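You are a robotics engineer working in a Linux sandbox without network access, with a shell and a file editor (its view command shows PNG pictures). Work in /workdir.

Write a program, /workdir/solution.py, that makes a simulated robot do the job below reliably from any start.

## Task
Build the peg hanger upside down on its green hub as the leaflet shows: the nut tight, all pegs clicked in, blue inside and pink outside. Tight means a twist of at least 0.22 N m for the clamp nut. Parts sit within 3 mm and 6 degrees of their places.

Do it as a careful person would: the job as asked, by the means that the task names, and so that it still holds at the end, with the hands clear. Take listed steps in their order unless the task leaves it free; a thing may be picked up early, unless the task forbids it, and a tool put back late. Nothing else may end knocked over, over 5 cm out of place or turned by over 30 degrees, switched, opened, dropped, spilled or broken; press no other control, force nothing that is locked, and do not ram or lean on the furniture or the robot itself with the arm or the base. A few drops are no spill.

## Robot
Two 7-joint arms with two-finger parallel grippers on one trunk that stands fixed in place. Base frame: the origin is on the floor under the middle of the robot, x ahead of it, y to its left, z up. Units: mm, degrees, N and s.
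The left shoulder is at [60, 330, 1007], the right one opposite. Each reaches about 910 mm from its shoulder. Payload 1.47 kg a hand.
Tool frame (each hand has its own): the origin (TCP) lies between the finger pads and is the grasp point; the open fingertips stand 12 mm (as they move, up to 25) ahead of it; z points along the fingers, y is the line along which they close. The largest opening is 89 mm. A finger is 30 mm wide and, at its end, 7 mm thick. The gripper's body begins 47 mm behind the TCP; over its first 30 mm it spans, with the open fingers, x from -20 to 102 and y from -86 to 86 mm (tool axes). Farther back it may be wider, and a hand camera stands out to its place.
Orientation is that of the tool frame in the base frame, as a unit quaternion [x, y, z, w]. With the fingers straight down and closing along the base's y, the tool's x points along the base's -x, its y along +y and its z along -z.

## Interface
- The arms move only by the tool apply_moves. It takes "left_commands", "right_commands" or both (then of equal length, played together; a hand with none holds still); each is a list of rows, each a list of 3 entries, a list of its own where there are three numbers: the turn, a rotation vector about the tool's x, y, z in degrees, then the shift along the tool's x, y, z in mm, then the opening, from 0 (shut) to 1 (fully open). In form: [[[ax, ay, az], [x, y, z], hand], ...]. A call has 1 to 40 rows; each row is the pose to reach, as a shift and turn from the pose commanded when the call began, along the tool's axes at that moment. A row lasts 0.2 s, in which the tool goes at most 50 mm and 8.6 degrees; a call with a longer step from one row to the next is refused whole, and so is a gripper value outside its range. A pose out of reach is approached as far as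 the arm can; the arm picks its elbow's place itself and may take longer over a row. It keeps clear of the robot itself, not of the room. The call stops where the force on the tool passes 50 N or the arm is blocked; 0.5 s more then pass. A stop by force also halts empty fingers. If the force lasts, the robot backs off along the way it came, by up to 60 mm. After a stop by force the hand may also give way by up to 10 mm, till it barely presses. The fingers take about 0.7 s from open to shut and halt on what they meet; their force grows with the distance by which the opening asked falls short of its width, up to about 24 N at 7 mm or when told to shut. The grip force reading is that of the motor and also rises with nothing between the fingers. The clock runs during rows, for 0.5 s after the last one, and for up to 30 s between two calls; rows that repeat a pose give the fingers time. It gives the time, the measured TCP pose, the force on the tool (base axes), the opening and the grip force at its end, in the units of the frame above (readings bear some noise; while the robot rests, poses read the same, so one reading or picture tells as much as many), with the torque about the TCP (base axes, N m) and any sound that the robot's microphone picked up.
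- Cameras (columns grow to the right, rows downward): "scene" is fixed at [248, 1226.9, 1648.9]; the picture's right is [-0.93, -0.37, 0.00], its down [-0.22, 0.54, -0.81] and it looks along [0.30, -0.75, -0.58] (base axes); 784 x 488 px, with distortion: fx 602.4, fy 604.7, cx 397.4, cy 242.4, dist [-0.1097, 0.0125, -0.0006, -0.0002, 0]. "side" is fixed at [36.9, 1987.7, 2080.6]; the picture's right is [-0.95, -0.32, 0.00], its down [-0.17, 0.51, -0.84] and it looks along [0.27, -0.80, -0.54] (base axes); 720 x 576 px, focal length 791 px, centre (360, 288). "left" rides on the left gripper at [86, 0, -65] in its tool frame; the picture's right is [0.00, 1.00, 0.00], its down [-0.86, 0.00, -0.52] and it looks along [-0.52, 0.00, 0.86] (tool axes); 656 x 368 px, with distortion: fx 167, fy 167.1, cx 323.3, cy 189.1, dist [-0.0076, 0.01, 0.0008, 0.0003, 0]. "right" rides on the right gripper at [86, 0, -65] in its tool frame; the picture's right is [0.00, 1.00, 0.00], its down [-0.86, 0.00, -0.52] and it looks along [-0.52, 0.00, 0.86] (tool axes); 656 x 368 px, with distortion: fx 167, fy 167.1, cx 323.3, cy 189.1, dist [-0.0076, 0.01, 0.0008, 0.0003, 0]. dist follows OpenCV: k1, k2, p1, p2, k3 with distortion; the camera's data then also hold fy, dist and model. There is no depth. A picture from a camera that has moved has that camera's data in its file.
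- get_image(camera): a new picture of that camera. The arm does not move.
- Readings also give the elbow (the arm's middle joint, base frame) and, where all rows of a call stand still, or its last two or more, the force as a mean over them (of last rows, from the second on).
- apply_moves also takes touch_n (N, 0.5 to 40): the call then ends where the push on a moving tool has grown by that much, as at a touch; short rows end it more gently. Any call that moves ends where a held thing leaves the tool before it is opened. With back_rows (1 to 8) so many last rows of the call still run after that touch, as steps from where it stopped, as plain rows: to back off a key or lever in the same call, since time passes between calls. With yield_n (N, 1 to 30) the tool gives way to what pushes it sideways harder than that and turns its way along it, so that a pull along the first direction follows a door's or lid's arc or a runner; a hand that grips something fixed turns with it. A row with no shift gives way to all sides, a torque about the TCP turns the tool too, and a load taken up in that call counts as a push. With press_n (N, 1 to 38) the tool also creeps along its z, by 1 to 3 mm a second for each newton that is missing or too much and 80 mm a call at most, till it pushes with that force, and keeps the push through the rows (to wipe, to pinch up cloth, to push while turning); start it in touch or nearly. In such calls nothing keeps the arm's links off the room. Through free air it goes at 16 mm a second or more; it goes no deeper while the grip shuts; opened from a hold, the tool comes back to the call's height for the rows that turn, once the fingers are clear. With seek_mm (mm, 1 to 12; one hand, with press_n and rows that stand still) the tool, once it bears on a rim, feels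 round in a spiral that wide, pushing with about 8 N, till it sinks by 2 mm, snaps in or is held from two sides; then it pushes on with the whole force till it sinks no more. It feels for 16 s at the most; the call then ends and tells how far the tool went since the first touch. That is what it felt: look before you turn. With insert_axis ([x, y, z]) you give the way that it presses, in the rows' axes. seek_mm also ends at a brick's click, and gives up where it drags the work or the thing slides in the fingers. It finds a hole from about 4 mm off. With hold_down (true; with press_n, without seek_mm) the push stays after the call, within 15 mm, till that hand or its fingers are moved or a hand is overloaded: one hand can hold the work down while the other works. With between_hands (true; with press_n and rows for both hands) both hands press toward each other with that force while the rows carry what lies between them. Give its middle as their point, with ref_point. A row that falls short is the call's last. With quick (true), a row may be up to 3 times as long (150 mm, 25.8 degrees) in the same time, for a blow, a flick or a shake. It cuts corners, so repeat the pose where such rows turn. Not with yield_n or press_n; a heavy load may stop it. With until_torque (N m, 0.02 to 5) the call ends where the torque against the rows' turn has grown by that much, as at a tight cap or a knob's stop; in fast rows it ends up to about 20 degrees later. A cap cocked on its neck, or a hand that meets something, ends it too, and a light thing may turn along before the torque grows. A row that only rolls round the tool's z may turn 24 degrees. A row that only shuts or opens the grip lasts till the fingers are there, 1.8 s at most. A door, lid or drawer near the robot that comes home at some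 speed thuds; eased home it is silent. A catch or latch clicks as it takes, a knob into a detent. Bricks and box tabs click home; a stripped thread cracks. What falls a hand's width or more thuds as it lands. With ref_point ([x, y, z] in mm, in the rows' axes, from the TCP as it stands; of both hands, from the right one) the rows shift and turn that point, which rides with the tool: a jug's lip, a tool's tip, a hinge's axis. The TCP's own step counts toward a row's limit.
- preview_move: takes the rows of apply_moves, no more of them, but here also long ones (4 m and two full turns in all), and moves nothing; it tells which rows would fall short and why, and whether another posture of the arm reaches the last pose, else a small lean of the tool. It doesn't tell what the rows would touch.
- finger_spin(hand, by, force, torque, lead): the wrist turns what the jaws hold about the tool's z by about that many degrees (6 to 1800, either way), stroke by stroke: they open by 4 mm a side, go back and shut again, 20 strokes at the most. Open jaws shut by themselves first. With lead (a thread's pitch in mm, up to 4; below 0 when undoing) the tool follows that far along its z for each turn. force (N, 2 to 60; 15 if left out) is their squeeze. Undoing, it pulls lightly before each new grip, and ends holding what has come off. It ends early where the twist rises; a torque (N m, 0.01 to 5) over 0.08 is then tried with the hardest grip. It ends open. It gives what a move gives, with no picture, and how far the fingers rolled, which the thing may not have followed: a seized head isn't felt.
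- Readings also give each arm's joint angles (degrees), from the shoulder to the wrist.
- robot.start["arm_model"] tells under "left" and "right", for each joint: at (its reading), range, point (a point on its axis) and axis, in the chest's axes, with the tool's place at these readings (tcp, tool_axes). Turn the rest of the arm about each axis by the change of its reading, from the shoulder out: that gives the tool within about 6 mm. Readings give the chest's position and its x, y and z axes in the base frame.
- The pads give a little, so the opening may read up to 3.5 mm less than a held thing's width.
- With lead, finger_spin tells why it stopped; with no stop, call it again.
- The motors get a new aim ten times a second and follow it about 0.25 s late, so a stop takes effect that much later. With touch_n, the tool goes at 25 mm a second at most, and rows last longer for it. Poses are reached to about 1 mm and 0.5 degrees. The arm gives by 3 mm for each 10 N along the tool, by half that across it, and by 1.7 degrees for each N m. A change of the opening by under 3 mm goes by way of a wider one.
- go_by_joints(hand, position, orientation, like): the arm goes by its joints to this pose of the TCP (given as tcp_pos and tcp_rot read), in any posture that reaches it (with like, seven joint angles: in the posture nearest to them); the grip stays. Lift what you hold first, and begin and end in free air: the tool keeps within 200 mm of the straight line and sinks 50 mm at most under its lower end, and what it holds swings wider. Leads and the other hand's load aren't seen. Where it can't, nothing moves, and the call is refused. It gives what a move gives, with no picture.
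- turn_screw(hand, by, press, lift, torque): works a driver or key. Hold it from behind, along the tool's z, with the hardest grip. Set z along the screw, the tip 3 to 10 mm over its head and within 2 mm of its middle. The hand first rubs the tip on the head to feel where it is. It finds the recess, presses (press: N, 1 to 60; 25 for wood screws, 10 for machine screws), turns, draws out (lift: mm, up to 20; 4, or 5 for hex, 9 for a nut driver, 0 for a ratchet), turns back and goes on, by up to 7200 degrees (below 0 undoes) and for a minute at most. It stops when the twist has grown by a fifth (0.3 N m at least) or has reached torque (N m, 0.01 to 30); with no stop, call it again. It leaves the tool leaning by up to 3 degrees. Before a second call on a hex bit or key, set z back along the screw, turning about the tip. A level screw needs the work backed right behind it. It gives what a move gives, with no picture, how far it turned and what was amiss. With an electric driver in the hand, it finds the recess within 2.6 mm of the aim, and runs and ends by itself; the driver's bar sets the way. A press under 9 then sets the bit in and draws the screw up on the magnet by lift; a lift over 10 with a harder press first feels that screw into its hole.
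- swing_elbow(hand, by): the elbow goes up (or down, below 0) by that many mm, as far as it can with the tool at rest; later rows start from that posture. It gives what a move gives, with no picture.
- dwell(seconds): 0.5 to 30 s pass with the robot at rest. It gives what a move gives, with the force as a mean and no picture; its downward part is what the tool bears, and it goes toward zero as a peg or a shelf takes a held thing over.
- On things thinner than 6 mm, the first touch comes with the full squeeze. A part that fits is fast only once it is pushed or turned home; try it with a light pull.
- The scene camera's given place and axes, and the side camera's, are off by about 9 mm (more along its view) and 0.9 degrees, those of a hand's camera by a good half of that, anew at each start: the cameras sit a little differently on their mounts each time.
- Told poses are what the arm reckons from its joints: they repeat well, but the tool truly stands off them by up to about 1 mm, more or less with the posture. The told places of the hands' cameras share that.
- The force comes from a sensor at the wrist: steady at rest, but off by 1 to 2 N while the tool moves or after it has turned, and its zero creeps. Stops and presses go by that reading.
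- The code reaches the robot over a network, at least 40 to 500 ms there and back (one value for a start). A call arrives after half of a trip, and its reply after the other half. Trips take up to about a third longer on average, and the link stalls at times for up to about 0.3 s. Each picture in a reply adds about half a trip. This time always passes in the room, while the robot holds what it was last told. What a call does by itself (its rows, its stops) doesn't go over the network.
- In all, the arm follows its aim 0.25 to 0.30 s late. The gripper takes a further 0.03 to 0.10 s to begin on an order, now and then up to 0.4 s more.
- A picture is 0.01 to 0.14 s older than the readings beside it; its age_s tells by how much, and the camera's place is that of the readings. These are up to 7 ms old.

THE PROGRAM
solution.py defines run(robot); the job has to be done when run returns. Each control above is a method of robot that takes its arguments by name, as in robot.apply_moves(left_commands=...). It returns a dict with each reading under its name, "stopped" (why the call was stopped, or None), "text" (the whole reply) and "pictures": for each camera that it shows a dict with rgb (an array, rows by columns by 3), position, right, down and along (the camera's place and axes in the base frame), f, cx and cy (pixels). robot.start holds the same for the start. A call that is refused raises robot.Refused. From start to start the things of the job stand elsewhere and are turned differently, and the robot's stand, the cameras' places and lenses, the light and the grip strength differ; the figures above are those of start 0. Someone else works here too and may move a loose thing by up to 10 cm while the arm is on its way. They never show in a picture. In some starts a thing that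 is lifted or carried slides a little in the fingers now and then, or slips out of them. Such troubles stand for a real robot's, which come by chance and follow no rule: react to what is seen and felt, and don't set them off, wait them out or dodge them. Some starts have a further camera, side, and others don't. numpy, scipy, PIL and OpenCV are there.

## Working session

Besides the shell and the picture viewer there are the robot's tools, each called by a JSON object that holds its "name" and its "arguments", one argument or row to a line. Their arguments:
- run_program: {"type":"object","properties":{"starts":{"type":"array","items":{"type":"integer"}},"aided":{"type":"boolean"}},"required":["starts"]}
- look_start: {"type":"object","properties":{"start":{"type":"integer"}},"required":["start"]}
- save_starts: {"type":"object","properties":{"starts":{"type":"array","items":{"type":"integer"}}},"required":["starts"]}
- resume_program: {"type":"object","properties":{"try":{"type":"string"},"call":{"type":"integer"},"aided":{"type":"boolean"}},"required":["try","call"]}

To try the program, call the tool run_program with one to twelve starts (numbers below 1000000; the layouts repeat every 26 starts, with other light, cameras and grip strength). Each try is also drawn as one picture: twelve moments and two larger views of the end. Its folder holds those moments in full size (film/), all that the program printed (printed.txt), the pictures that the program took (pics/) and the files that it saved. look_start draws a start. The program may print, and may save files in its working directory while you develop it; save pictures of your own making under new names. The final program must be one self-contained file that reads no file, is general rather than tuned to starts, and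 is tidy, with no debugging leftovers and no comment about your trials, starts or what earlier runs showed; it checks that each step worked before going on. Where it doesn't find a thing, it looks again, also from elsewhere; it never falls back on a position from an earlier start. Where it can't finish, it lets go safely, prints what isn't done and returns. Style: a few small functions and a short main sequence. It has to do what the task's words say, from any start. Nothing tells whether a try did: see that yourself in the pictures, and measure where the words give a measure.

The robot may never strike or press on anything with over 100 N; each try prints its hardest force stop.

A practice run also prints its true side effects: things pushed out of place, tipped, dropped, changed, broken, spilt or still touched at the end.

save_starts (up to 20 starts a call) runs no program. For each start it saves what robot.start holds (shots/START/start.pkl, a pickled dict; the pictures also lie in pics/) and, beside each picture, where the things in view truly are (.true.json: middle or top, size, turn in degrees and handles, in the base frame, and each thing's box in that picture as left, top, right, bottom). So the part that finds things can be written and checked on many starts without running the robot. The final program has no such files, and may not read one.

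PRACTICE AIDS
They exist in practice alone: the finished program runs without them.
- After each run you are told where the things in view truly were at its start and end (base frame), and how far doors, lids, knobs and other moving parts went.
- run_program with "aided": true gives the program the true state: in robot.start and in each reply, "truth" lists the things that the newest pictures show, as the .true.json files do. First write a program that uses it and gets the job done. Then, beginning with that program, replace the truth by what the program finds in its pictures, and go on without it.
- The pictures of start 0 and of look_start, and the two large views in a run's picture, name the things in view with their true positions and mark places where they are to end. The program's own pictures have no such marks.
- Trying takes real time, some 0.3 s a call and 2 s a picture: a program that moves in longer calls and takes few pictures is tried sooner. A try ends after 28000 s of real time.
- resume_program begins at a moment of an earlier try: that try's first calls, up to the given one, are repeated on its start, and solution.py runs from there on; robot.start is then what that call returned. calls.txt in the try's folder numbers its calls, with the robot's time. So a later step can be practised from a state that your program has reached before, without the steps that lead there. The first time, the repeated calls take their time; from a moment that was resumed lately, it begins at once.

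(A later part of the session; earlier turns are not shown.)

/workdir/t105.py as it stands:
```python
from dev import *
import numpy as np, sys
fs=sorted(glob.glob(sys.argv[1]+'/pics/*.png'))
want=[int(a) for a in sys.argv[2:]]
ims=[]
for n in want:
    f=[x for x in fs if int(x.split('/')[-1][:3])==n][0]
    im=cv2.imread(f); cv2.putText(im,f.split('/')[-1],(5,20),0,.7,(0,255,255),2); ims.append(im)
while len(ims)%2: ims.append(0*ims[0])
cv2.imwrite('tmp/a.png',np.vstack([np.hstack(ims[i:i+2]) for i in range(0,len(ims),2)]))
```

```bash
cd /workdir; cat src/b_picture.py src/d_parts.py; cat dev.py
```

```text
# ---------------------------------------------------------------- pictures

TABLE_BROWN, LEEWAY, FAR = np.array([79, 61, 48.5]), 5, 1e4
CONTRAST = {"green": (-1, 1, 0), "wood": (0.8, 0.8, -1), "white": (0, 0, 1), "blue": (-1, 0, 1), "pink": (0.6, -1.2, 0.9)}


class Picture:
    """A white-balanced picture of a hand's camera; black stands for what it doesn't show."""

    def __init__(self, data, hand):
        axes = np.array([data["right"], data["down"], data["along"]], float).T
        self.told = shift(*data["position"])
        self.told[:3, :3] = Rotation.from_matrix(axes).as_matrix()
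        self.hand, self.pose = hand, self.told @ screw(hand.mount)
        self.focal = np.array([data["f"], data.get("fy", data["f"])])
        self.centre = np.array([data["cx"], data["cy"]])
        self.lens = np.array(data.get("dist", np.zeros(5)), float)
        self.raw, self.balance = np.asarray(data["rgb"], np.uint8), np.float32(hand.balance)
        body = gripper(round(hand.width))
        self.fingers, self.brim = apply(hand.pose, body[body[:, 2] > -46]), apply(hand.pose, (30, 0, -47))

    def distance(self, points):
        return np.linalg.norm(points - place(self.pose), axis=-1)

    def project(self, points):
        local = (points - place(self.pose)) @ self.pose[:3, :3]
        depth = np.maximum(local[..., 2], 1e-3)
        x, y = np.clip(local[..., 0] / depth, -3, 3), np.clip(local[..., 1] / depth, -3, 3)
        k1, k2, p1, p2, k3 = self.lens
        r2 = np.minimum(x * x + y * y, 6)
        gain = 1 + r2 * (k1 + r2 * (k2 + r2 * k3))
        bent = [x * gain + 2 * p1 * x * y + p2 * (r2 + 2 * x * x),
                y * gain + 2 * p2 * x * y + p1 * (r2 + 2 * y * y)]
        return np.stack(bent, -1) * self.focal + self.centre

    def colours(self, pixels):
        rows = pixels.reshape(-1, pixels.shape[-2], 2).astype(np.float32)
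        found = [cv2.remap(np.float32(self.raw), part, None, cv2.INTER_CUBIC)
                 for part in np.array_split(rows, len(rows) // 30000 + 1)]
        return np.maximum(np.concatenate(found), 0).reshape(pixels.shape[:-1] + (3,)) * self.balance

    def sample(self, points):
        return self.colours(self.project(points))

    def depths(self, points, radius=3.6):
        """For each pixel the distance to the nearest of the balls round the points, in steps of 4 mm up to FAR."""
        image, pixels = np.full(self.raw.shape[:2], 255, np.uint8), self.project(points).round().astype(int)
        seen, distances = ((pixels >= 0) & (pixels < image.shape[::-1])).all(1), self.distance(points)
        stretch = 1 + (((pixels - self.centre) / self.focal) ** 2).sum(1)
        sizes = np.clip(radius * self.focal[0] * stretch / distances, 2, 2.5 * radius).round()
        for size in np.unique(sizes[seen]):
            dots, chosen = np.full_like(image, 255), seen & (sizes == size)
            np.minimum.at(dots, tuple(pixels[chosen].T[::-1]), np.uint8(np.minimum(distances[chosen] / 4, 254)))
            image = np.minimum(image, cv2.erode(dots, round_kernel(size)))
        return np.where(image < 255, 4 * np.float32(image), FAR)

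    def covered(self, points, radius=3.6):
        return self.depths(points, radius) < FAR

    def blacked(self, mask):
        other = copy.copy(self)
        other.raw = self.raw * ~mask[..., None]
        return other

    def without(self, points=()):
        """A copy that is black where the gripper or these points stand in the way."""
        mask = self.covered(np.r_[np.reshape(points, (-1, 3)), self.fingers])
        mask[int(self.project(self.brim)[1]):] = True
        return self.blacked(mask)


def round_kernel(radius):
    return cv2.getStructuringElement(cv2.MORPH_ELLIPSE, (2 * int(radius) + 1,) * 2)


def ramp(value, low, high):
    return np.clip((value - low) / (high - low), 0, 1)


def share(colour, rgb):
    """How well, from 0 to 1, each pixel fits a named colour."""
    red, green, blue = np.moveaxis(np.log(rgb + 6), -1, 0)
    u, v, light = green - red, blue - green, rgb.max(-1)
    if colour == "green":
        return ramp(u, 0.1, 0.25) * ramp(v, -0.08, -0.18) * ramp(light, 25, 40)
    if colour == "blue":
        return ramp(u + v, 0.08, 0.25) * ramp(v, 0, 0.08) * ramp(u, -0.04, 0.04) * ramp(light, 20, 35)
    if colour == "pink":
        return ramp(u, -0.25, -0.4) * ramp(v, -0.06, 0.06) * ramp(light, 30, 50)
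    if colour == "wood":
        return ramp(u, -0.05, -0.15) * ramp(v, -0.22, -0.32) * ramp(rgb[..., 1], 66, 82)
    if colour == "table":
        return ramp(u, -0.06, -0.12) * ramp(v, 0.04, -0.01) * ramp(rgb[..., 1], 140, 120)
    return ramp(rgb.min(-1), 60, 88) * ramp(np.hypot(u, v + 0.04), 0.22, 0.13)


def votes(colour, rgb):
    """For each pixel a vote, from -1 for the table to 1 for the colour, and its weight."""
    miss = share("table", rgb)
    hit = share(colour, rgb) * (1 - miss)
    return np.stack([hit - miss, np.maximum(hit + miss, np.float32(0.3) * (rgb.max(-1) > 1))], -1)


def find_edges(picture, pose, piece, reach):
    """Looks within reach mm of a convex piece's outline for the places where its colour ends.

    Gives the outline's points in the piece's frame, the pixels of the edges, the outline's normals
    in the picture, and which of the points have an edge.
    """
    corners, colour, normal, is_hole = piece
    pixels = picture.project(apply(pose, corners))
    hull = cv2.convexHull(pixels.astype(np.float32), returnPoints=False)[:, 0]
    hull = np.r_[hull, hull[0]]
    sides = np.diff(pixels[hull], axis=0)
    run = np.r_[0, np.cumsum(np.linalg.norm(sides, axis=1) + 1e-6)]
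    count = int(np.clip(run[-1] / 3, 16, 90))
    at = (np.arange(count) + 0.5) * run[-1] / count
    points = np.stack([np.interp(at, run, values) for values in corners[hull].T], 1)
    out = (sides / np.diff(run)[:, None])[np.searchsorted(run, at) - 1, ::-1] * [1, -1] * (-1 if is_hole else 1)
    pixels = picture.project(apply(pose, points))
    span = np.clip(reach * picture.focal[0] / picture.distance(apply(pose, points)), 1.2, 14)
    steps = np.arange(-span.max() - 3, span.max() + 3, 0.25)
    rgb = picture.colours(pixels[:, None] + out[:, None] * steps[:, None])
    drop = -ndimage.gaussian_filter1d(rgb @ CONTRAST["white" if is_hole else colour], 3, order=1) * 4
    rows, best = np.arange(count), np.where(abs(steps) <= span[:, None], drop, -1e9).argmax(1)
    before, peak, after = (drop[rows, best + k] for k in (-1, 0, 1))
    offset = steps[best] + 0.125 * (before - after) / np.minimum(before - 2 * peak + after, -1e-6)
    inside, outside = rgb[rows, best - 9], rgb[rows, best + 9]
    good = (peak > 4) & (peak >= np.maximum(before, after)) & (share(colour, inside) > 0.4) & (outside.max(1) > 0.5)
    if colour != "white" and not is_hole:
        good &= (share(colour, outside) < 0.6) & (np.ptp(outside, axis=1) > 0.12 * outside.max(1))
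    if normal is not None:
        good &= (place(picture.pose) - apply(pose, points)) @ pose[:3, :3] @ normal > 0.35 * picture.distance(apply(pose, points))
    return points, pixels + out * offset[:, None], out, good


def fit(model, spread, reaches):
    """Fits numbers, each expected within its spread of zero and never beyond LEEWAY times that, to edges.

    model(numbers) yields (picture, pose, piece). Gives the numbers and, for each piece, the share
    of its outline that lies on an edge in the end.
    """
    def misses(trial):
        return [((picture.project(apply(pose, points[good])) - pixels[good]) * out[good]).sum(1)
                for (picture, pose, _), (points, pixels, out, good) in zip(model(trial), found)]

    spread, units = np.array(spread, float), np.zeros(len(spread))
    for reach in reaches:
        found = [find_edges(*outline, reach) for outline in model(spread * units)]
        units = units + least_squares(lambda step: np.concatenate(misses(spread * (units + step)) + [0.5 * (units + step)]),
                                      0 * units, bounds=(np.minimum(-LEEWAY - units, -0.01), np.maximum(LEEWAY - units, 0.01)),
                                      loss="soft_l1" if reach > 2 else "cauchy", f_scale=0.4, max_nfev=25).x
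    return spread * units, np.array([(abs(miss) < 0.8).sum() / len(edges[0]) for miss, edges in zip(misses(spread * units), found)])


# ---------------------------------------------------------------- shapes

def solid(*boxes, step=4.0):
    """Points that fill boxes, each given as x from, x to, y from, y to, z from, z to."""
    return np.concatenate([grid(*(np.linspace(low, high, 2 + int((high - low) / step))
                                  for low, high in zip(box[::2], box[1::2]))).reshape(-1, 3) for box in boxes])


def disc(radius, low, high):
    points = solid((-radius, radius, -radius, radius, low, high))
    return points[np.hypot(points[:, 0], points[:, 1]) < radius + 1]


@functools.lru_cache(None)
def gripper(opening):
    """Points of the gripper, the camera and the wrist in the tool frame."""
    h = opening / 2
    link = solid((-8, 8, 0, 38, -8, 0), step=6)
    link[:, 2] -= link[:, 1] * (0.5 + opening / 150)
    half = np.r_[solid((-15, 15, h, h + 7, 14, 24), (-15, 15, h, h + 13, -15, 14), (-15, 15, h, h + 16, -47, -15), step=6),
                 link + [0, h + 15, -16],
                 solid((-25, 32, 0, 55, -80, -46), (-38, 38, 0, 55, -170, -80), (-58, -30, 0, 19, -125, -78),
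                       (38, 110, 0, 18, -125, -88), (70, 110, 0, 18, -88, -62), (-52, 52, 0, 52, -290, -150), step=11)]
    return np.r_[half, half * [1, -1, 1]].astype(np.float32)


# An arm's origin is under its root hole, the nut's under its middle, a peg's at the tip of its stem.
SOCKETS = {"blue": 73, "pink": 131}
SHAPES = {"arm": solid((-10, 143, -9, 9, 0, 13)), "nut": np.r_[disc(36, 0, 4), disc(16, 4, 22)],
          **dict.fromkeys(SOCKETS, solid((-2, 2, -2, 2, 0, 9), (-8, 8, -6, 6, 9, 45), (-6, 6, -6, 6, 45, 81)))}
COUNTS = {"arm": 5, "nut": 1, "blue": 5, "pink": 5}
NAMES = {"hub": "hub", "arm": "hanger arm", "nut": "clamp nut", "blue": "blue peg", "pink": "pink peg"}
ARM_TOP, BOSS_TOP, STEM, RACK_HEIGHT = 12, 14, 9, 16

# The hub's origin is the middle of its upper face, with x along a spoke of the jig.
PIN_RADIUS, JIG_HEIGHT = 27.5, 73.5
SPOKES = turn(Z, np.arange(5) * 72.0)
JIG = np.concatenate([disc(46, -6, 10), disc(5, 0, 24), solid((-60, 60, -60, 60, -17, -6), (-4, 4, -18, 18, -70, -17))] + [
    apply(spoke, solid((0, 175, -14, 14, -17, -6), (75, 175, -6, 6, -6, 0), (143, 157, -7, 7, -JIG_HEIGHT, -17)))
    for spoke in SPOKES])
SHAPES["hub"] = disc(46, 0, 0)


def block(*box):
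    return grid(box[:2], box[2:4], box[4:]).reshape(-1, 3)


def circles(radius, *heights, x=0.0):
    return np.concatenate([radius * ring(np.arange(0, 360, 6)) + [x, 0, z] for z in heights])


PEG_CORNERS = np.r_[circles(6.7, STEM, 12), block(-8.5, 8.5, -6, 6, 23, 23), block(-3.5, 3.5, -6, 6, 80.3, 80.3)]

# Convex pieces, whose outlines show on an upright part (PIECES) or on one that lies in any way; flat ones have a normal.
Piece = namedtuple("Piece", "corners colour normal is_hole", defaults=(None, False))
PIECES = {"hub": [Piece(circles(46, -4.3, 0), "green")] +
                 [Piece(apply(spoke, block(80, 175, -14, 14, -17, -6.3)), "wood") for spoke in SPOKES],
          "arm": [Piece(block(-10, 143, -9, 9, ARM_TOP, ARM_TOP), "white", Z), Piece(circles(4.35, ARM_TOP), "white", Z, True)] +
                 [Piece(circles(3.2, BOSS_TOP, x=x), "white", Z, True) for x in SOCKETS.values()],
          "nut": [Piece(circles(36, 0, 4), "green"), Piece(circles(3.5, 22), "green", Z, True)],
          "socket": [Piece(circles(3.2, STEM), "white", Z, True)],
          **{colour: [Piece(PEG_CORNERS, colour)] for colour in SOCKETS}}
SOLIDS = {"arm": [Piece(block(-10, 143, -9, 9, 0, ARM_TOP), "white")] +
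                 [Piece(circles(8, ARM_TOP, BOSS_TOP, x=x), "white") for x in SOCKETS.values()],
          "nut": [Piece(circles(36, 0, 4), "green"), Piece(circles(16.7, 4, 22), "green")],
          **{colour: PIECES[colour] + [Piece(circles(2.8, 0, STEM), colour)] for colour in SOCKETS}}
ALL_PIECES = {kind: solids + PIECES[kind][1:] for kind, solids in SOLIDS.items()}
ALL_PIECES["arm"] += [Piece(circles(radius, 0, x=x), "white", -Z, True) for x, radius in ((0, 4.35), (73, 3.2), (131, 3.2))]
ALL_PIECES["nut"] += [Piece(circles(3.5, 0), "green", -Z, True)]
COLOURS = {kind: pieces[0].colour for kind, pieces in PIECES.items()}

# The frame in a part's middle, with x along its length or its axis.
MIDDLES = {"arm": shift(66.5, 0, 6), "nut": shift(z=6) @ turn(Y, -90), **dict.fromkeys(SOCKETS, shift(z=41) @ turn(Y, -90))}


def rests(kind, *ways):
    """A part's poses at rest over the origin, from the height, pitch and roll of its middle."""
    return np.array([shift(z=height) @ turn(Y, pitch) @ turn(X, roll) @ inv(MIDDLES[kind]) for height, pitch, roll in ways])


# Upright comes first: for a peg, as it stands in the rack.
RESTS = {"arm": rests("arm", (6, 0, 0), (9, 0, 90), (9, 0, -90), (8, 0, 180)), "nut": rests("nut", (6, -90, 0), (16, 90, 0)),
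         **{colour: rests(colour, (48, -90, 0), (7, 4, 0), (7, 4, 180), (7, 1, 90), (7, 1, -90)) for colour in SOCKETS}}


class Part:
    def __init__(self, kind, pose):
        self.kind, self.name, self.pose = kind, NAMES[kind], pose
        self.mounted = self.seen_close = False

    def points(self):
        return apply(self.pose, SHAPES[self.kind])

    def middle(self):
        return place(self.pose @ MIDDLES[self.kind])

    def rest(self):
        """Which way of resting is nearest to the part's pose."""
        return np.argmax(RESTS[self.kind][:, 2, :3] @ self.pose[2, :3])

    def off(self, pose):
        """How far the part's axis is from where it would be at a pose."""
        ends = apply(MIDDLES[self.kind], [60 * X, -60 * X])
        return np.linalg.norm(apply(pose, ends) - apply(self.pose, ends), axis=1).max()


class Heights:
    """A map of how high things stand over the table and how far down they reach, with a margin round them."""

    def __init__(self, points, table):
        self.table, self.tops, self.bottoms = table, np.full((700, 900), table, np.float32), np.full((700, 900), 1e4, np.float32)
        np.maximum.at(self.tops, self.cells(points), points[:, 2])
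        np.minimum.at(self.bottoms, self.cells(points), points[:, 2])
        self.tops, self.bottoms = cv2.dilate(self.tops, round_kernel(2)), cv2.erode(self.bottoms, round_kernel(2))

    def cells(self, points):
        return (np.clip(points[..., 0] / 2 + 0.5, 0, 699).astype(int),
                np.clip(points[..., 1] / 2 + 450.5, 0, 899).astype(int))

    def over(self, points):
        return points[..., 2] - self.tops[self.cells(points)]

    def room(self, poses, points):
        """The least height of the points over the map, at any of the poses."""
        return self.over(apply(np.reshape(poses, (-1, 4, 4)), points)).min()

    def hits(self, points):
        """Which points are neither over nor under the things."""
        height = points[..., 2]
        return (self.over(points) < 1.5) & ((height + 4 > self.bottoms[self.cells(points)]) | (height < self.table + 1))
import pickle,json,glob,numpy as np,cv2
np.set_printoptions(suppress=True,precision=2,linewidth=170)
from geo import save,tile
from t7 import truth
def load_src(g,*names):
    for n in names:
        for f in sorted(glob.glob(f'src/{n}_*.py')): exec(compile(open(f).read(),f,'exec'),g)
def balance_of(rgb):
    b=np.median(rgb[335:360,280:380].reshape(-1,3),0); return b[1]/b
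```

```bash
cd /workdir; python3 t105.py runs/041_start199 113 119 124 129 133 254 258 262; ls runs/041_start199/pics/*.png | xargs -n1 basename | sort -n | sed -n 22,28p | tr '\n' ' '
```

```text
094_left.png 099_left.png 104_left.png 109_left.png 113_left.png 119_right.png 124_right.png 
```

View /workdir/tmp/a.png

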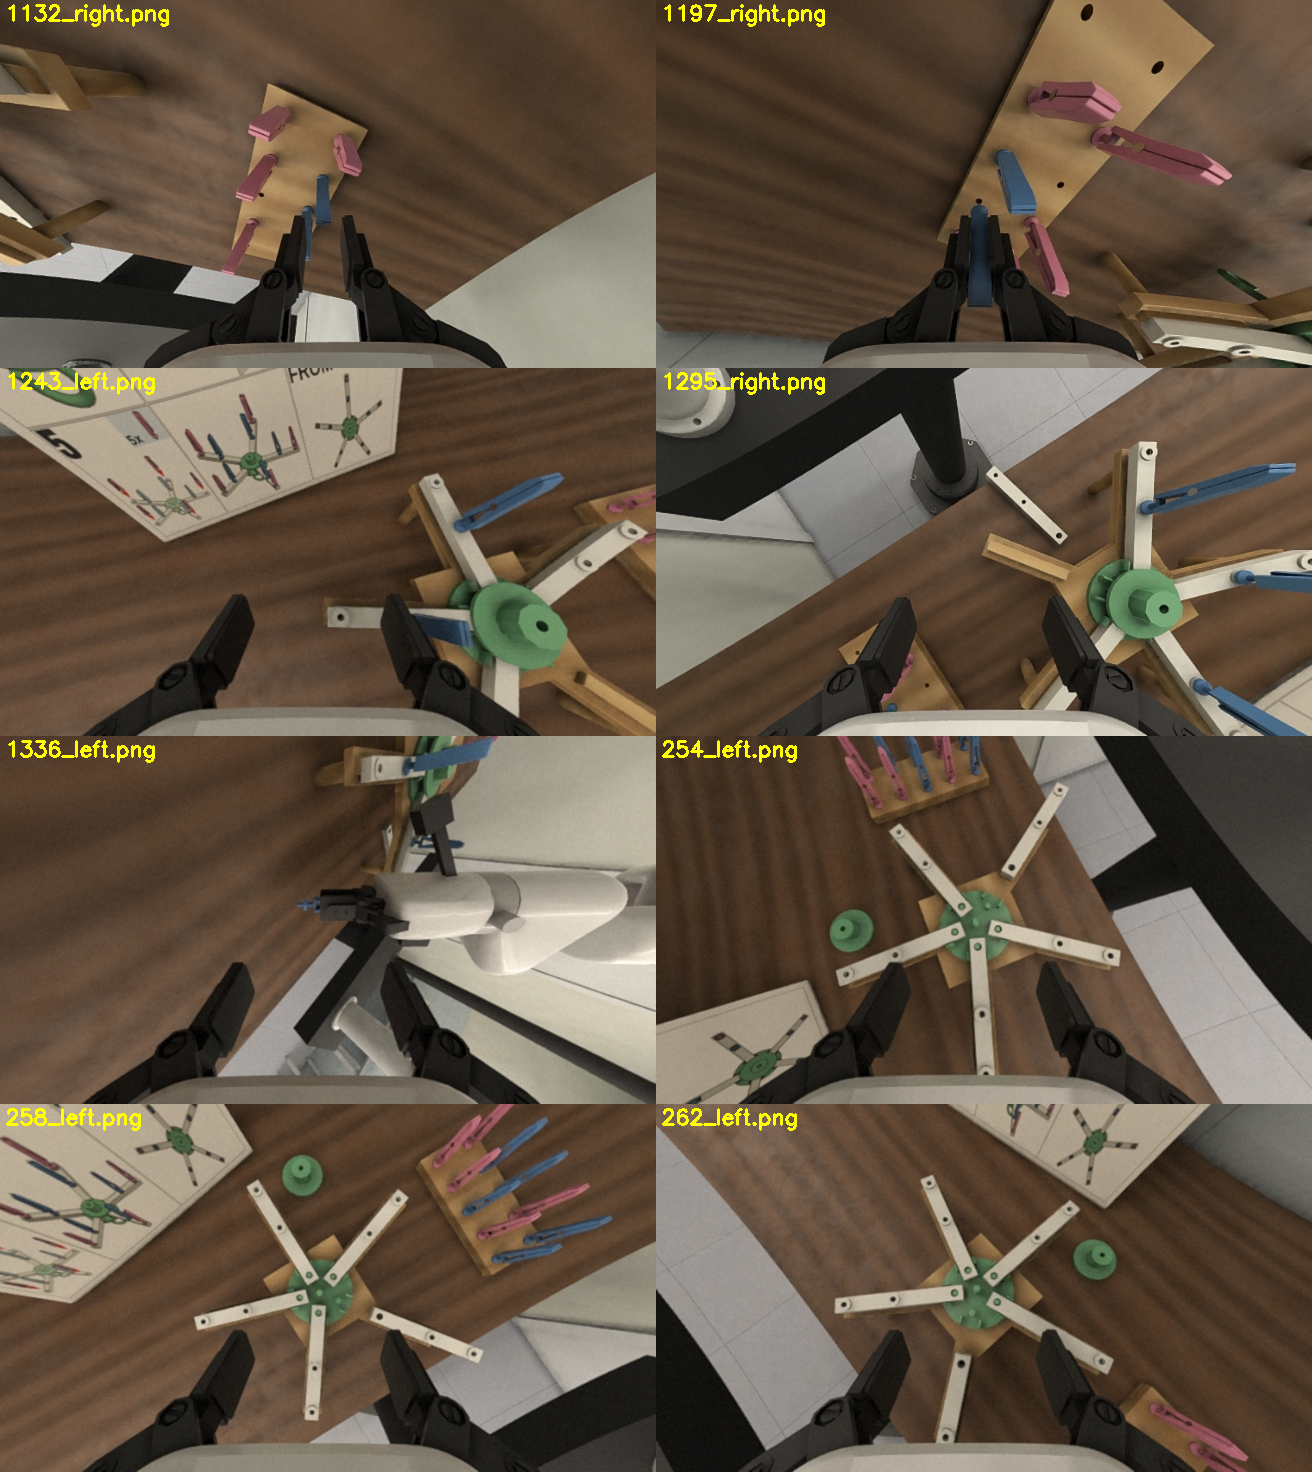

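```bash
cd /workdir; sed -i "s/int(x.split('\/')\[-1\]\[:3\])/int(x.split('\/')[-1].split('_')[0])/" t105.py; python3 t105.py runs/041_start199 109 113 119 124 129 133; python3 - <<'E'
import json
for n in ('119_right','124_right','129_right'):
    print(json.load(open(f'/workdir/runs/041_start199/pics/{n}.json')))
E
ls runs/041_start199; cat src/f_bench.py
```

```text
{'position': [513.6, -167.1, 1014.3], 'right': [0.3376, -0.9413, -0.0012], 'down': [-0.9279, -0.3326, -0.1688], 'along': [0.1584, 0.0581, -0.9856], 'f': 167.0, 'cx': 323.3, 'cy': 189.1, 'fy': 167.1, 'dist': [-0.0076, 0.01, 0.0008, 0.0003, 0], 'model': 'radial', 'age_s': 0.136}
{'position': [546.2, -238.5, 973.4], 'right': [-0.9848, -0.1733, 0.0069], 'down': [-0.1653, 0.9263, -0.3385], 'along': [0.0522, -0.3346, -0.9409], 'f': 167.0, 'cx': 323.3, 'cy': 189.1, 'fy': 167.1, 'dist': [-0.0076, 0.01, 0.0008, 0.0003, 0], 'model': 'radial', 'age_s': 0.121}
{'position': [562.0, -329.5, 1059.5], 'right': [-0.0009, -1.0, 0.0043], 'down': [-1.0, 0.0009, 0.0064], 'along': [-0.0064, -0.0043, -1.0], 'f': 167.0, 'cx': 323.3, 'cy': 189.1, 'fy': 167.1, 'dist': [-0.0076, 0.01, 0.0008, 0.0003, 0], 'model': 'radial', 'age_s': 0.129}
calls.txt
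film
film.png
pics
printed.txt
solution.py


# ---------------------------------------------------------------- the bench

# Views: the yaw, distance and lean of the camera; for the loose parts, first the place beside the hub.
HUB_VIEWS = [(0, 260, 25), (-140, 190, 0), (-70, 170, 0), (0, 160, 35), (70, 170, 0), (100, 200, 30), (140, 190, 0)]
CHECK_VIEWS = [[(-80, 210, 10), (0, 230, 0), (80, 210, 10)], [(140, 260, 0), (40, 240, 30), (-40, 240, 30), (-140, 260, 0)]]
TABLE_VIEWS = [[(-30, 150, 0, 300, 10), (-30, 330, 80, 270, 20), (-30, 330, 0, 340, 0), (-30, 330, -80, 270, 20)],
               [(130, 150, 0, 260, 10), (100, 450, 0, 280, 10), (-130, 480, 120, 280, 0), (-130, 120, -120, 260, 0),
                (-50, 60, -60, 260, 35), (0, 80, 0, 280, 40), (0, 0, 135, 240, -50), (0, 0, 65, 240, -50)]]
CLOSE_VIEWS = [(-135, 180, -40), (-45, 180, -40), (0, 200, -15), (45, 180, -40), (135, 180, -40)]


class Bench:
    """What is known of the things on the table, and the hands' ways over them."""

    def __init__(self, robot):
        self.hands = [Hand(robot, "left"), Hand(robot, "right")]
        self.hub, self.table, self.outline = None, 0.0, None
        self.fixed, self.parts, self.holes = np.zeros((0, 3)), [], []

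    def other(self, hand):
        return self.hands[hand is self.hands[0]]

    def nearest(self, part):
        return min(self.hands, key=lambda hand: apart(hand.pose, part.pose))

    def loose(self, kind):
        return [part for part in self.parts if part.kind == kind and not part.mounted]

    def missing(self, kind):
        return COUNTS[kind] - sum(part.kind == kind for part in self.parts)

    def from_edge(self, points):
        return -(points[..., :2] @ self.outline[:, :2].T + self.outline[:, 2]).max(-1)

    def is_open(self, points):
        """Which points are over the table, off its very edge and not over the leaflet."""
        leaflet = Heights(self.tall, self.table)
        return (self.from_edge(points) > 8) & (leaflet.tops[leaflet.cells(points)] < self.table + 25)

    def is_new(self, part):
        return self.is_open(part.middle()) and all(np.linalg.norm(part.middle() - other.middle()) > 9 for other in self.parts)

    def points(self, *skipped):
        return np.concatenate([self.fixed] + [part.points() for part in self.parts if part not in skipped])

    def heights(self, *skipped, under=1e4):
        points = self.points(*skipped)
        return Heights(points[points[:, 2] < self.table + under], self.table)

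    def swing(self, hand, goal):
        """Swings a hand to a pose or over it, rising first as far as the way there needs."""
        tops = self.heights(hand.held)
        for height in min(hand.pose[2, 3], goal[2, 3]) + np.arange(0, 400, 15):
            start = hand.raised(hand.pose, height)
            way = np.linspace(hand.solve(start, hand.joints)[0][0], hand.solve(hand.raised(goal, height))[0][0], 50)
            if tops.room(hand.forward(way)[0], hand.body()) > 18:
                break
        else:
            raise Trouble("there is no free way for the hand")
        if np.linalg.norm(place(start) - place(hand.pose)) > 3:
            hand.move(start)
        if hand.swing(way[-1]):
            raise Trouble("the hand didn't get through")

    def park(self, *hands):
        for hand in hands:
            if apart(hand.pose, hand.home) > 20:
                self.swing(hand, hand.home)

    def travel(self, hand, *poses, opening=None):
        """Takes a hand through poses in free air, with the other one out of the way."""
        self.park(self.other(hand))
        self.swing(hand, poses[0])
        if opening is not None or np.linalg.norm(place(poses[-1]) - place(hand.pose)) > 4:
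            hand.move(*poses, opening=opening, step=20)

    def view(self, hand, target, yaw, distance, lean):
        """A picture of a point; the camera leans and backs off as much more as reach and room ask for."""
        tops, away = self.heights(hand.held), flat(*target, bearing(target - hand.shoulder))
        for more, back in sorted(itertools.product(range(-20, 50, 5), range(0, 150, 30)), key=lambda way: abs(way[0]) + way[1]):
            pose = away @ turn(Y, -more) @ pointing(yaw, lean) @ shift(z=-distance - back) @ inv(CAMERA)
            if hand.reaches(pose)[0] and tops.room(pose, hand.body()) > 30:
                self.travel(hand, pose, opening=None if hand.held or hand.opening == 89 else 89)
                break
        return hand.picture()

    def hide(self, picture, part):
        """The picture without what stands between the camera and a part."""
        own, others = part.points(), self.points(part)[len(self.fixed) if part is self.hub else 0:]
        others = others[others[:, 2] > own[:, 2].min() + 11]
        nearest = KDTree(picture.project(own)).query(picture.project(others))[1]
        return picture.without(others[picture.distance(others) < picture.distance(own)[nearest]])

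    def find_hub(self):
        """Finds the hub, the table's height and the leaflet, and calibrates both cameras on the hub."""
        self.park(*self.hands)
        for x, z in ((520, 90), (420, 130)):
            overview = []
            for hand, y in itertools.product(self.hands, (-280, 0)):
                self.travel(hand, shift(*hand.shoulder + [x, y * hand.side, z]) @ pointing(0) @ inv(CAMERA))
                overview.append(hand.picture())
            rough = find_hub(overview)
            if rough is None:
                continue
            self.set_hub(rough, overview)
            pictures = {hand: [picture for picture in overview if picture.hand is hand] +
                        [self.view(hand, place(rough), *view) for view in HUB_VIEWS] for hand in self.hands[::-1]}
            (first, second), mounts, met = zip(*(calibrate(views, rough) for views in pictures.values()))
            gap = unscrew(inv(first) @ second)
            if min(met) > 0.2 and np.linalg.norm(gap) < 6:
                for hand, error in zip(pictures, mounts):
                    hand.mount = error
                self.set_hub(first @ screw(gap / 2), overview)
                return [picture for views in pictures.values() for picture in views[:4] + views[-1:]]
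        raise Trouble("the hub can't be made out")

    def set_hub(self, pose, overview):
        self.hub, self.table = Part("hub", pose), pose[2, 3] - JIG_HEIGHT
        self.tall = find_tall(overview, pose)
        self.fixed = np.r_[apply(pose, JIG), self.tall]

    def locate(self, pictures, kind, middle, half, cell):
        """The likeliest part of a kind, other than the known ones, in the room round a middle; and its score."""
        alike = np.concatenate([self.tall] + [part.points() for part in self.parts + [self.hub]
                                              if COLOURS[part.kind] == COLOURS[kind]])
        top, points = plane(middle[:2], 800, self.table, 4), plane(middle[:2], half, self.table, cell)[:, :, None]
        top, room = top[self.is_open(top)], points + np.arange(0, 160, cell)[:, None] * Z
        pictures = [picture.without().blacked(picture.covered(alike, 9) | ~picture.covered(top)) for picture in pictures]
        return search(np.where(self.is_open(points), carve(pictures, room, COLOURS[kind], self.points()), -1), room, kind)

    def look_closer(self, guess, pictures):
        """Finds a part that may lie in any way from close by, and adds it to the known ones; the new views join the pictures."""
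        hand = min(self.hands, key=lambda hand: np.linalg.norm(guess.middle() - hand.shoulder))
        self.parts.append(guess)
        close = [self.view(hand, guess.middle(), *view) for view in CLOSE_VIEWS]
        pictures += close
        better, score = self.locate(close, guess.kind, self.parts.pop().middle(), 110, 2.5)
        upright = find_upright([picture.without(self.fixed) for picture in close],
                               plane(guess.middle()[:2], 200, self.table), guess.kind)
        tried = [part for part in upright if self.is_new(part)] + [better, guess] * int(score > 0.1)
        merits = [measure_stray([self.hide(picture, part) for picture in close], part, self.table) * self.is_new(part)
                  for part in tried]
        note("merits", round(score, 2), np.array(merits), [part.middle().round() for part in tried])
        if any(merits):
            self.parts.append(tried[np.argmax(merits)])
            self.parts[-1].seen_close = True
            note("fine", round(score, 2), True, "rest", self.parts[-1].rest(), part=self.parts[-1].pose, kind=guess.kind)
        return any(merits)

    def find_again(self, part):
        self.parts.remove(part)
        if not self.look_closer(part, []):
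            raise Trouble(f"the {part.name} isn't where it should be")

    def find_strays(self, pictures, kind):
        """Looks all over the table for missing parts that may lie in any way."""
        for _ in range(self.missing(kind) + 2):
            if self.missing(kind) < 1:
                return
            guess, score = self.locate(pictures, kind, place(self.hub.pose) + 50, (330, 720), 4)
            note("coarse", kind, round(score, 2), part=guess.pose, kind=kind)
            if score < 0.1:
                return
            self.look_closer(guess, pictures)

    def survey(self, pictures=()):
        """Finds all loose parts anew; while some are missing, it looks again from elsewhere."""
        mounted, pictures = [part for part in self.parts if part.mounted], list(pictures)
        hidden = np.concatenate([apply(self.hub.pose, JIG)] + [part.points() for part in mounted])
        points = plane(place(self.hub.pose)[:2] + 50, (330, 720), self.table)
        for views in TABLE_VIEWS:
            for hand in sorted(self.hands, key=lambda hand: -apart(hand.pose, hand.home)):
                pictures += [self.view(hand, place(self.hub.pose) + [x, y * hand.side, -JIG_HEIGHT], yaw * hand.side, *view)
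                             for x, y, yaw, *view in views]
            clear = [picture.without(hidden) for picture in pictures]
            self.outline = find_table(clear, points) if self.outline is None else self.outline
            self.parts = mounted + [part for kind in COUNTS if len([part for part in mounted if part.kind == kind]) < COUNTS[kind]
                                    for part in find_upright(clear, points, kind) if self.is_open(part.middle())]
            if not any(self.missing(kind) > 0 for kind in COUNTS):
                break
        for part in self.parts:
            if part.kind in SOCKETS and not part.mounted and all(apart(part.pose, hole) > 10 for hole in self.holes):
                self.holes.append(part.pose)
                self.fixed = np.r_[self.fixed, solid((-24, 24, -24, 24, 0, RACK_HEIGHT)) + [*place(part.pose)[:2], self.table]]
        for kind in COUNTS:
            self.find_strays(pictures, kind)
```

View /workdir/tmp/a.png

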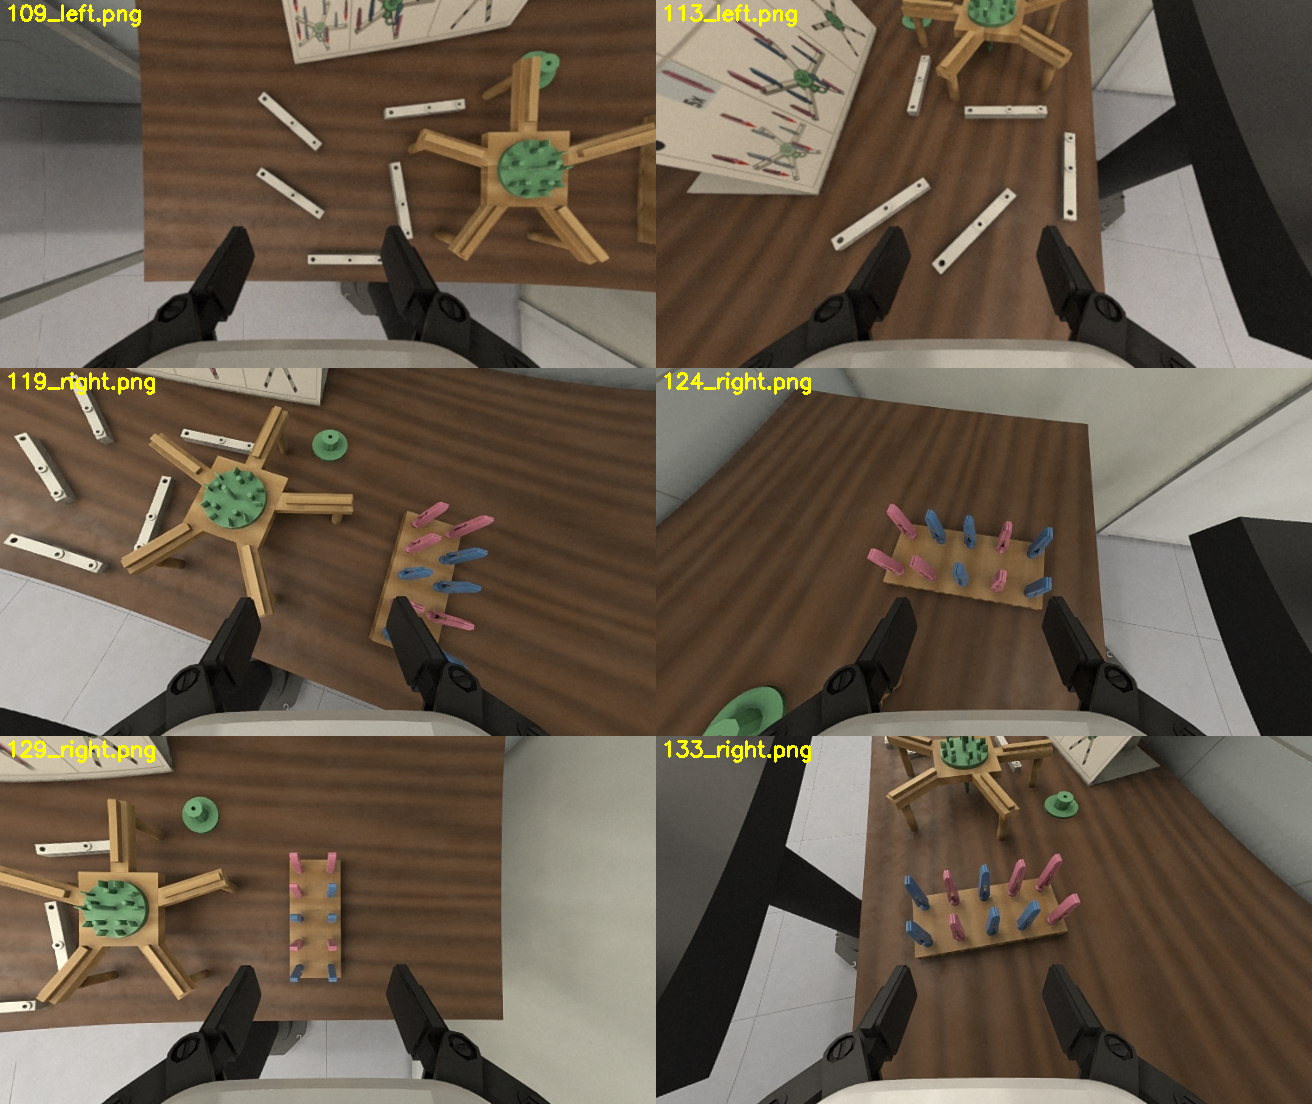

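```bash
cd /workdir; python3 t105.py runs/041_start199 142 152 158 162 172 178; python3 - <<'E'
import json
for n in ('142_left','152_left','158_left'):
    print(json.load(open(f'/workdir/runs/041_start199/pics/{n}.json')))
E
```

```text
{'position': [709.1, 219.8, 839.0], 'right': [0.9937, 0.1124, 0.0008], 'down': [0.0953, -0.8468, 0.5233], 'along': [0.0595, -0.52, -0.8521], 'f': 167.0, 'cx': 323.3, 'cy': 189.1, 'fy': 167.1, 'dist': [-0.0076, 0.01, 0.0008, 0.0003, 0], 'model': 'radial', 'age_s': 0.133}
{'position': [591.3, 3.1, 905.5], 'right': [-0.5868, -0.8097, 0.0021], 'down': [-0.6917, 0.5026, 0.5187], 'along': [-0.421, 0.3029, -0.8549], 'f': 167.0, 'cx': 323.3, 'cy': 189.1, 'fy': 167.1, 'dist': [-0.0076, 0.01, 0.0008, 0.0003, 0], 'model': 'radial', 'age_s': 0.131}
{'position': [591.5, 2.9, 909.5], 'right': [-0.5868, -0.8098, -0.0039], 'down': [-0.6931, 0.4998, 0.5193], 'along': [-0.4186, 0.3074, -0.8545], 'f': 167.0, 'cx': 323.3, 'cy': 189.1, 'fy': 167.1, 'dist': [-0.0076, 0.01, 0.0008, 0.0003, 0], 'model': 'radial', 'age_s': 0.12}
```

View /workdir/tmp/a.png

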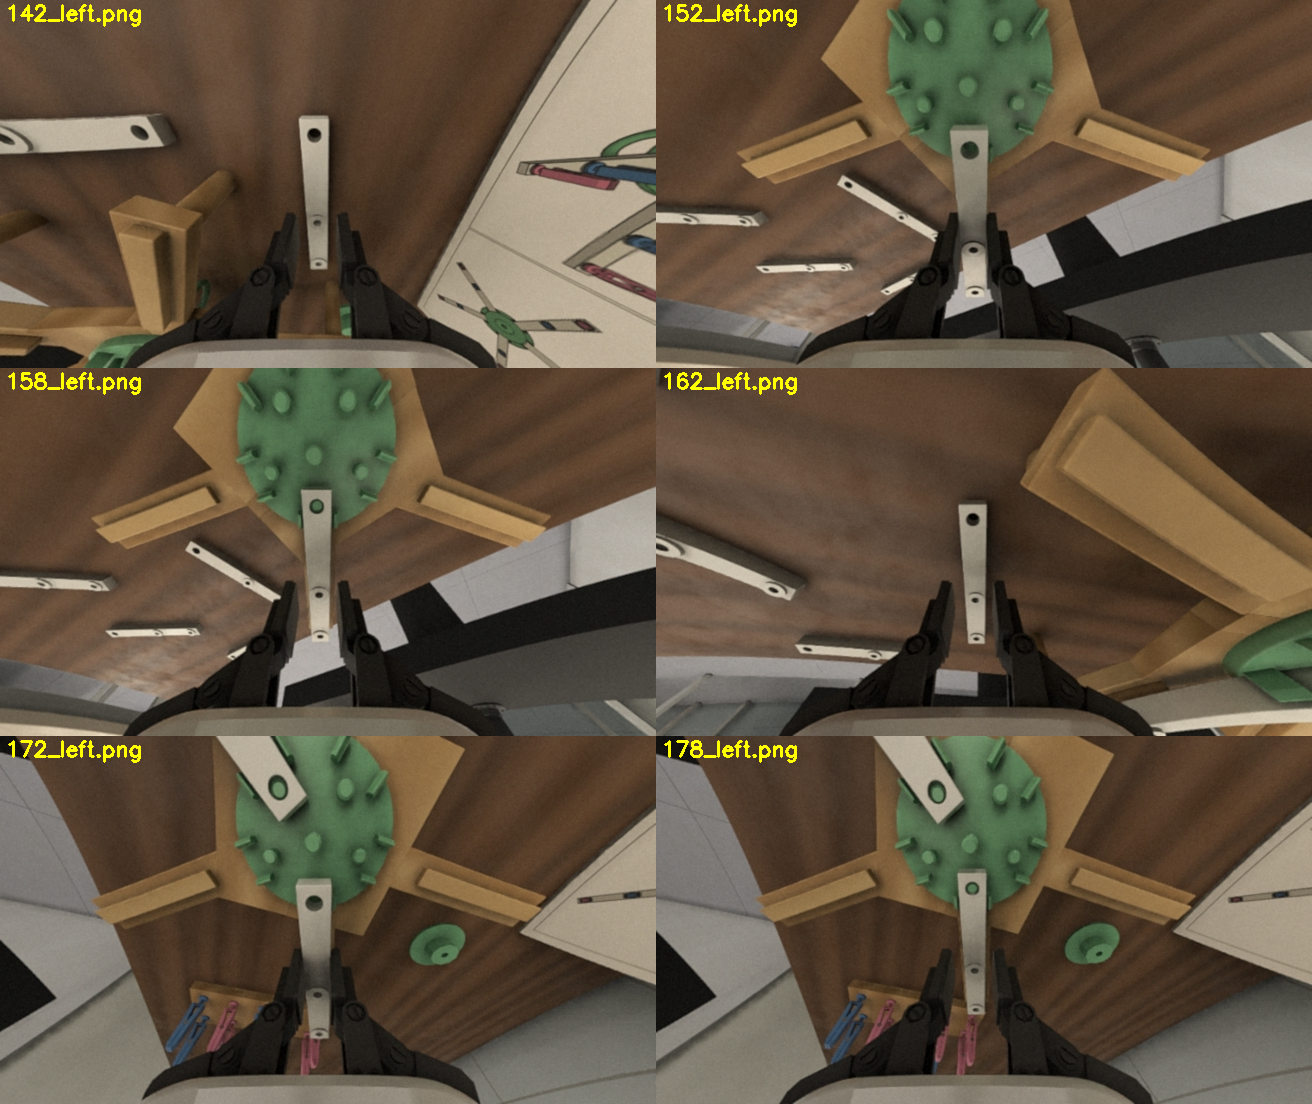

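```bash
cd /workdir; python3 t105.py runs/041_start199 183 188 192 201 207 211 221 227; python3 - <<'E'
import json
for n in (183,188,192,201,207,211,221,227):
    d=json.load(open(f'/workdir/runs/041_start199/pics/{n}_left.json')); print(n,d['position'],d['along'])
E
```

```text
183 [420.4, 382.6, 839.7] [-0.004, -0.5149, -0.8573]
188 [423.0, 393.6, 839.3] [-0.006, -0.5196, -0.8544]
192 [423.6, 384.4, 838.9] [-0.0083, -0.5201, -0.8541]
201 [597.6, 4.0, 905.1] [-0.416, -0.3062, -0.8562]
207 [599.5, 5.6, 910.0] [-0.426, -0.3061, -0.8514]
211 [609.2, 478.0, 840.1] [-0.2987, -0.4262, -0.854]
221 [589.6, -5.2, 905.6] [0.1571, 0.4873, -0.859]
227 [590.6, -5.5, 909.5] [0.1582, 0.4959, -0.8538]
```

View /workdir/tmp/a.png

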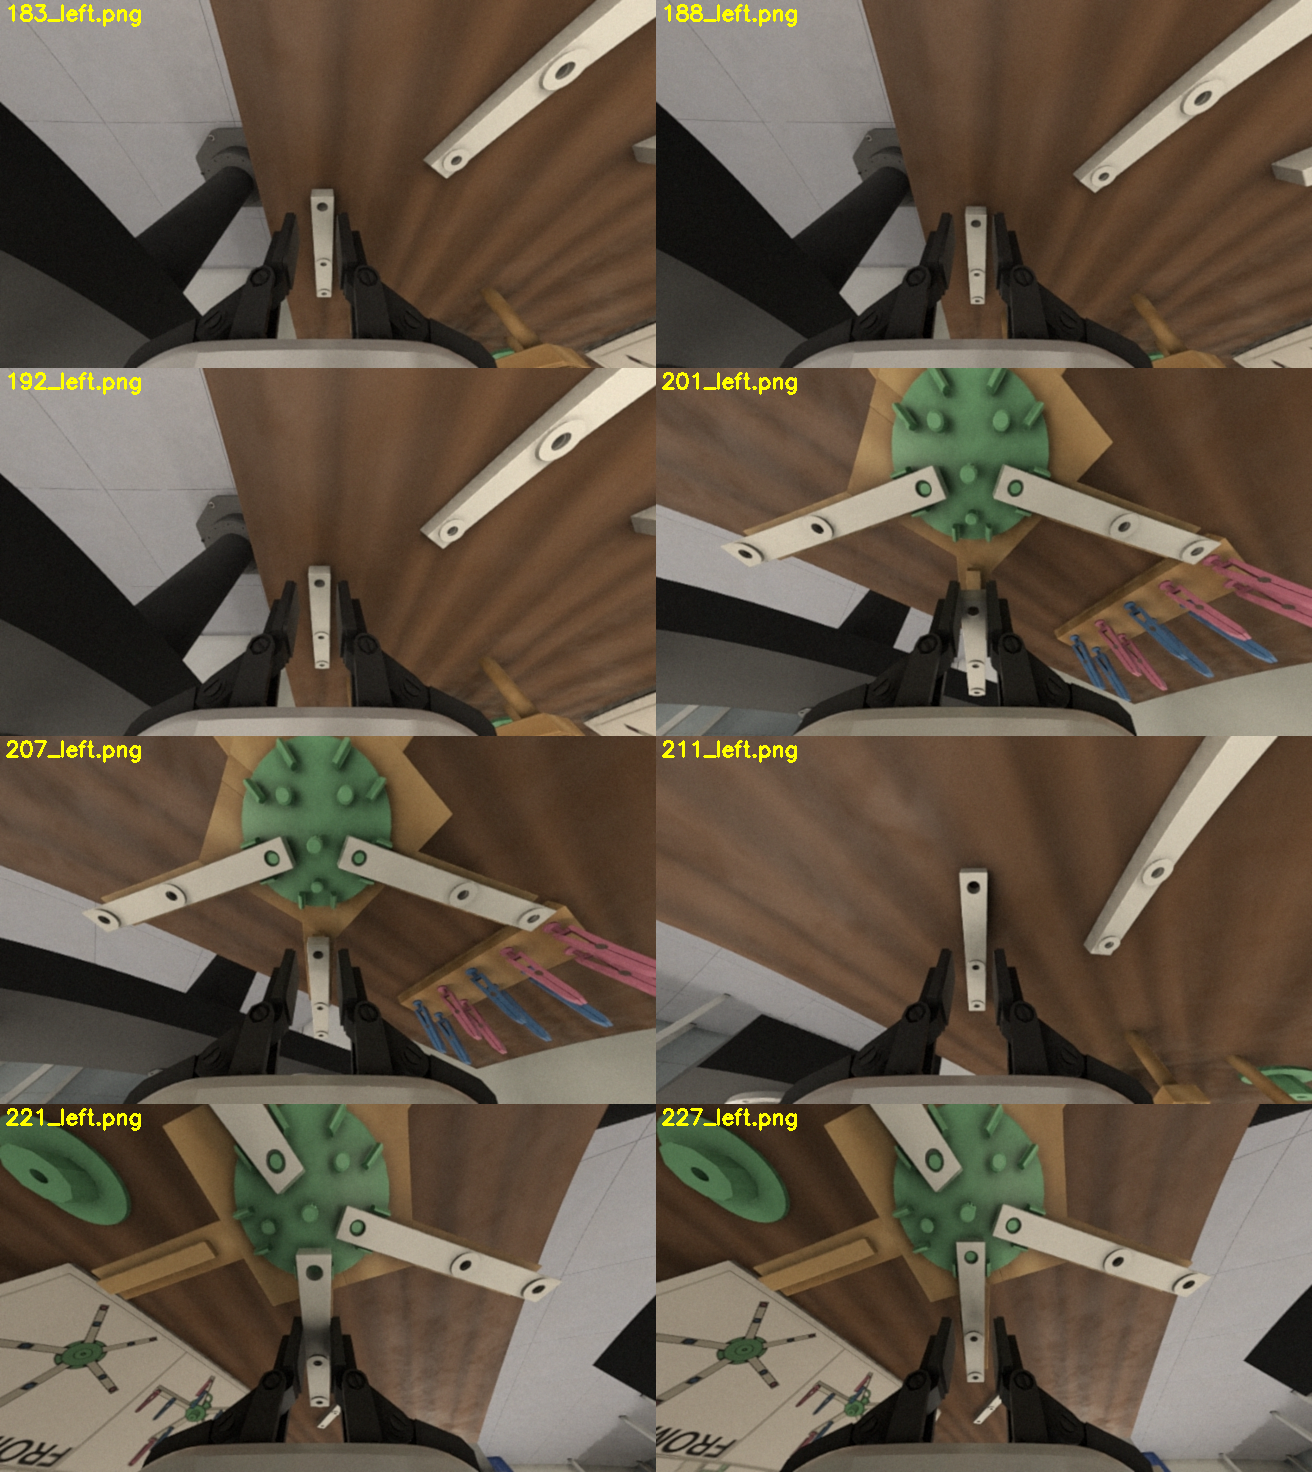

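```bash
cd /workdir; grep -h -m3 "last look arm" runs/037_start170/trace.txt; grep -h -m3 "sits arm" runs/037_start170/trace.txt; cat > t106.py <<'E'
import re,glob,numpy as np
np.set_printoptions(suppress=True,precision=2,linewidth=170)
for key in ('last look arm','sits arm 1','sits arm 3','sits arm 4','in hand'):
    rows=[]
    for f in sorted(glob.glob('runs/03[4-9]_*/trace.txt')):
        for l in open(f):
            if key in l:
                arr=re.findall(r'\[([^\]]*)\]',l)
                m=[float(x) for x in arr[1].split()]
                if len(m)==4: rows.append((m,f.split('/')[1],l.strip()[:170]))
    if not rows: continue
    M=np.array([r[0] for r in rows]); s=np.sort(M[:,1:],1)
    ok=(M[:,0]>.22)&(s[:,2]>.3)
    print(key,len(M),ok.sum(),'outline',np.percentile(M[ok,0],[0,1,5,50]),'second',np.percentile(s[ok,1],[0,1,5,50]),'root',np.percentile(M[ok,1],[0,1,5,50]))
    for i in np.argsort(np.where(ok,s[:,1],9))[:10]: print('   ',rows[i][1],rows[i][2])
E
python3 t106.py
```

```text
grep: runs/037_start170/trace.txt: No such file or directory
grep: runs/037_start170/trace.txt: No such file or directory
Traceback (most recent call last):
  File "/workdir/t106.py", line 9, in <module>
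    m=[float(x) for x in arr[1].split()]
       ~~~~~^^^
ValueError: could not convert string to float: '0.88,'
```

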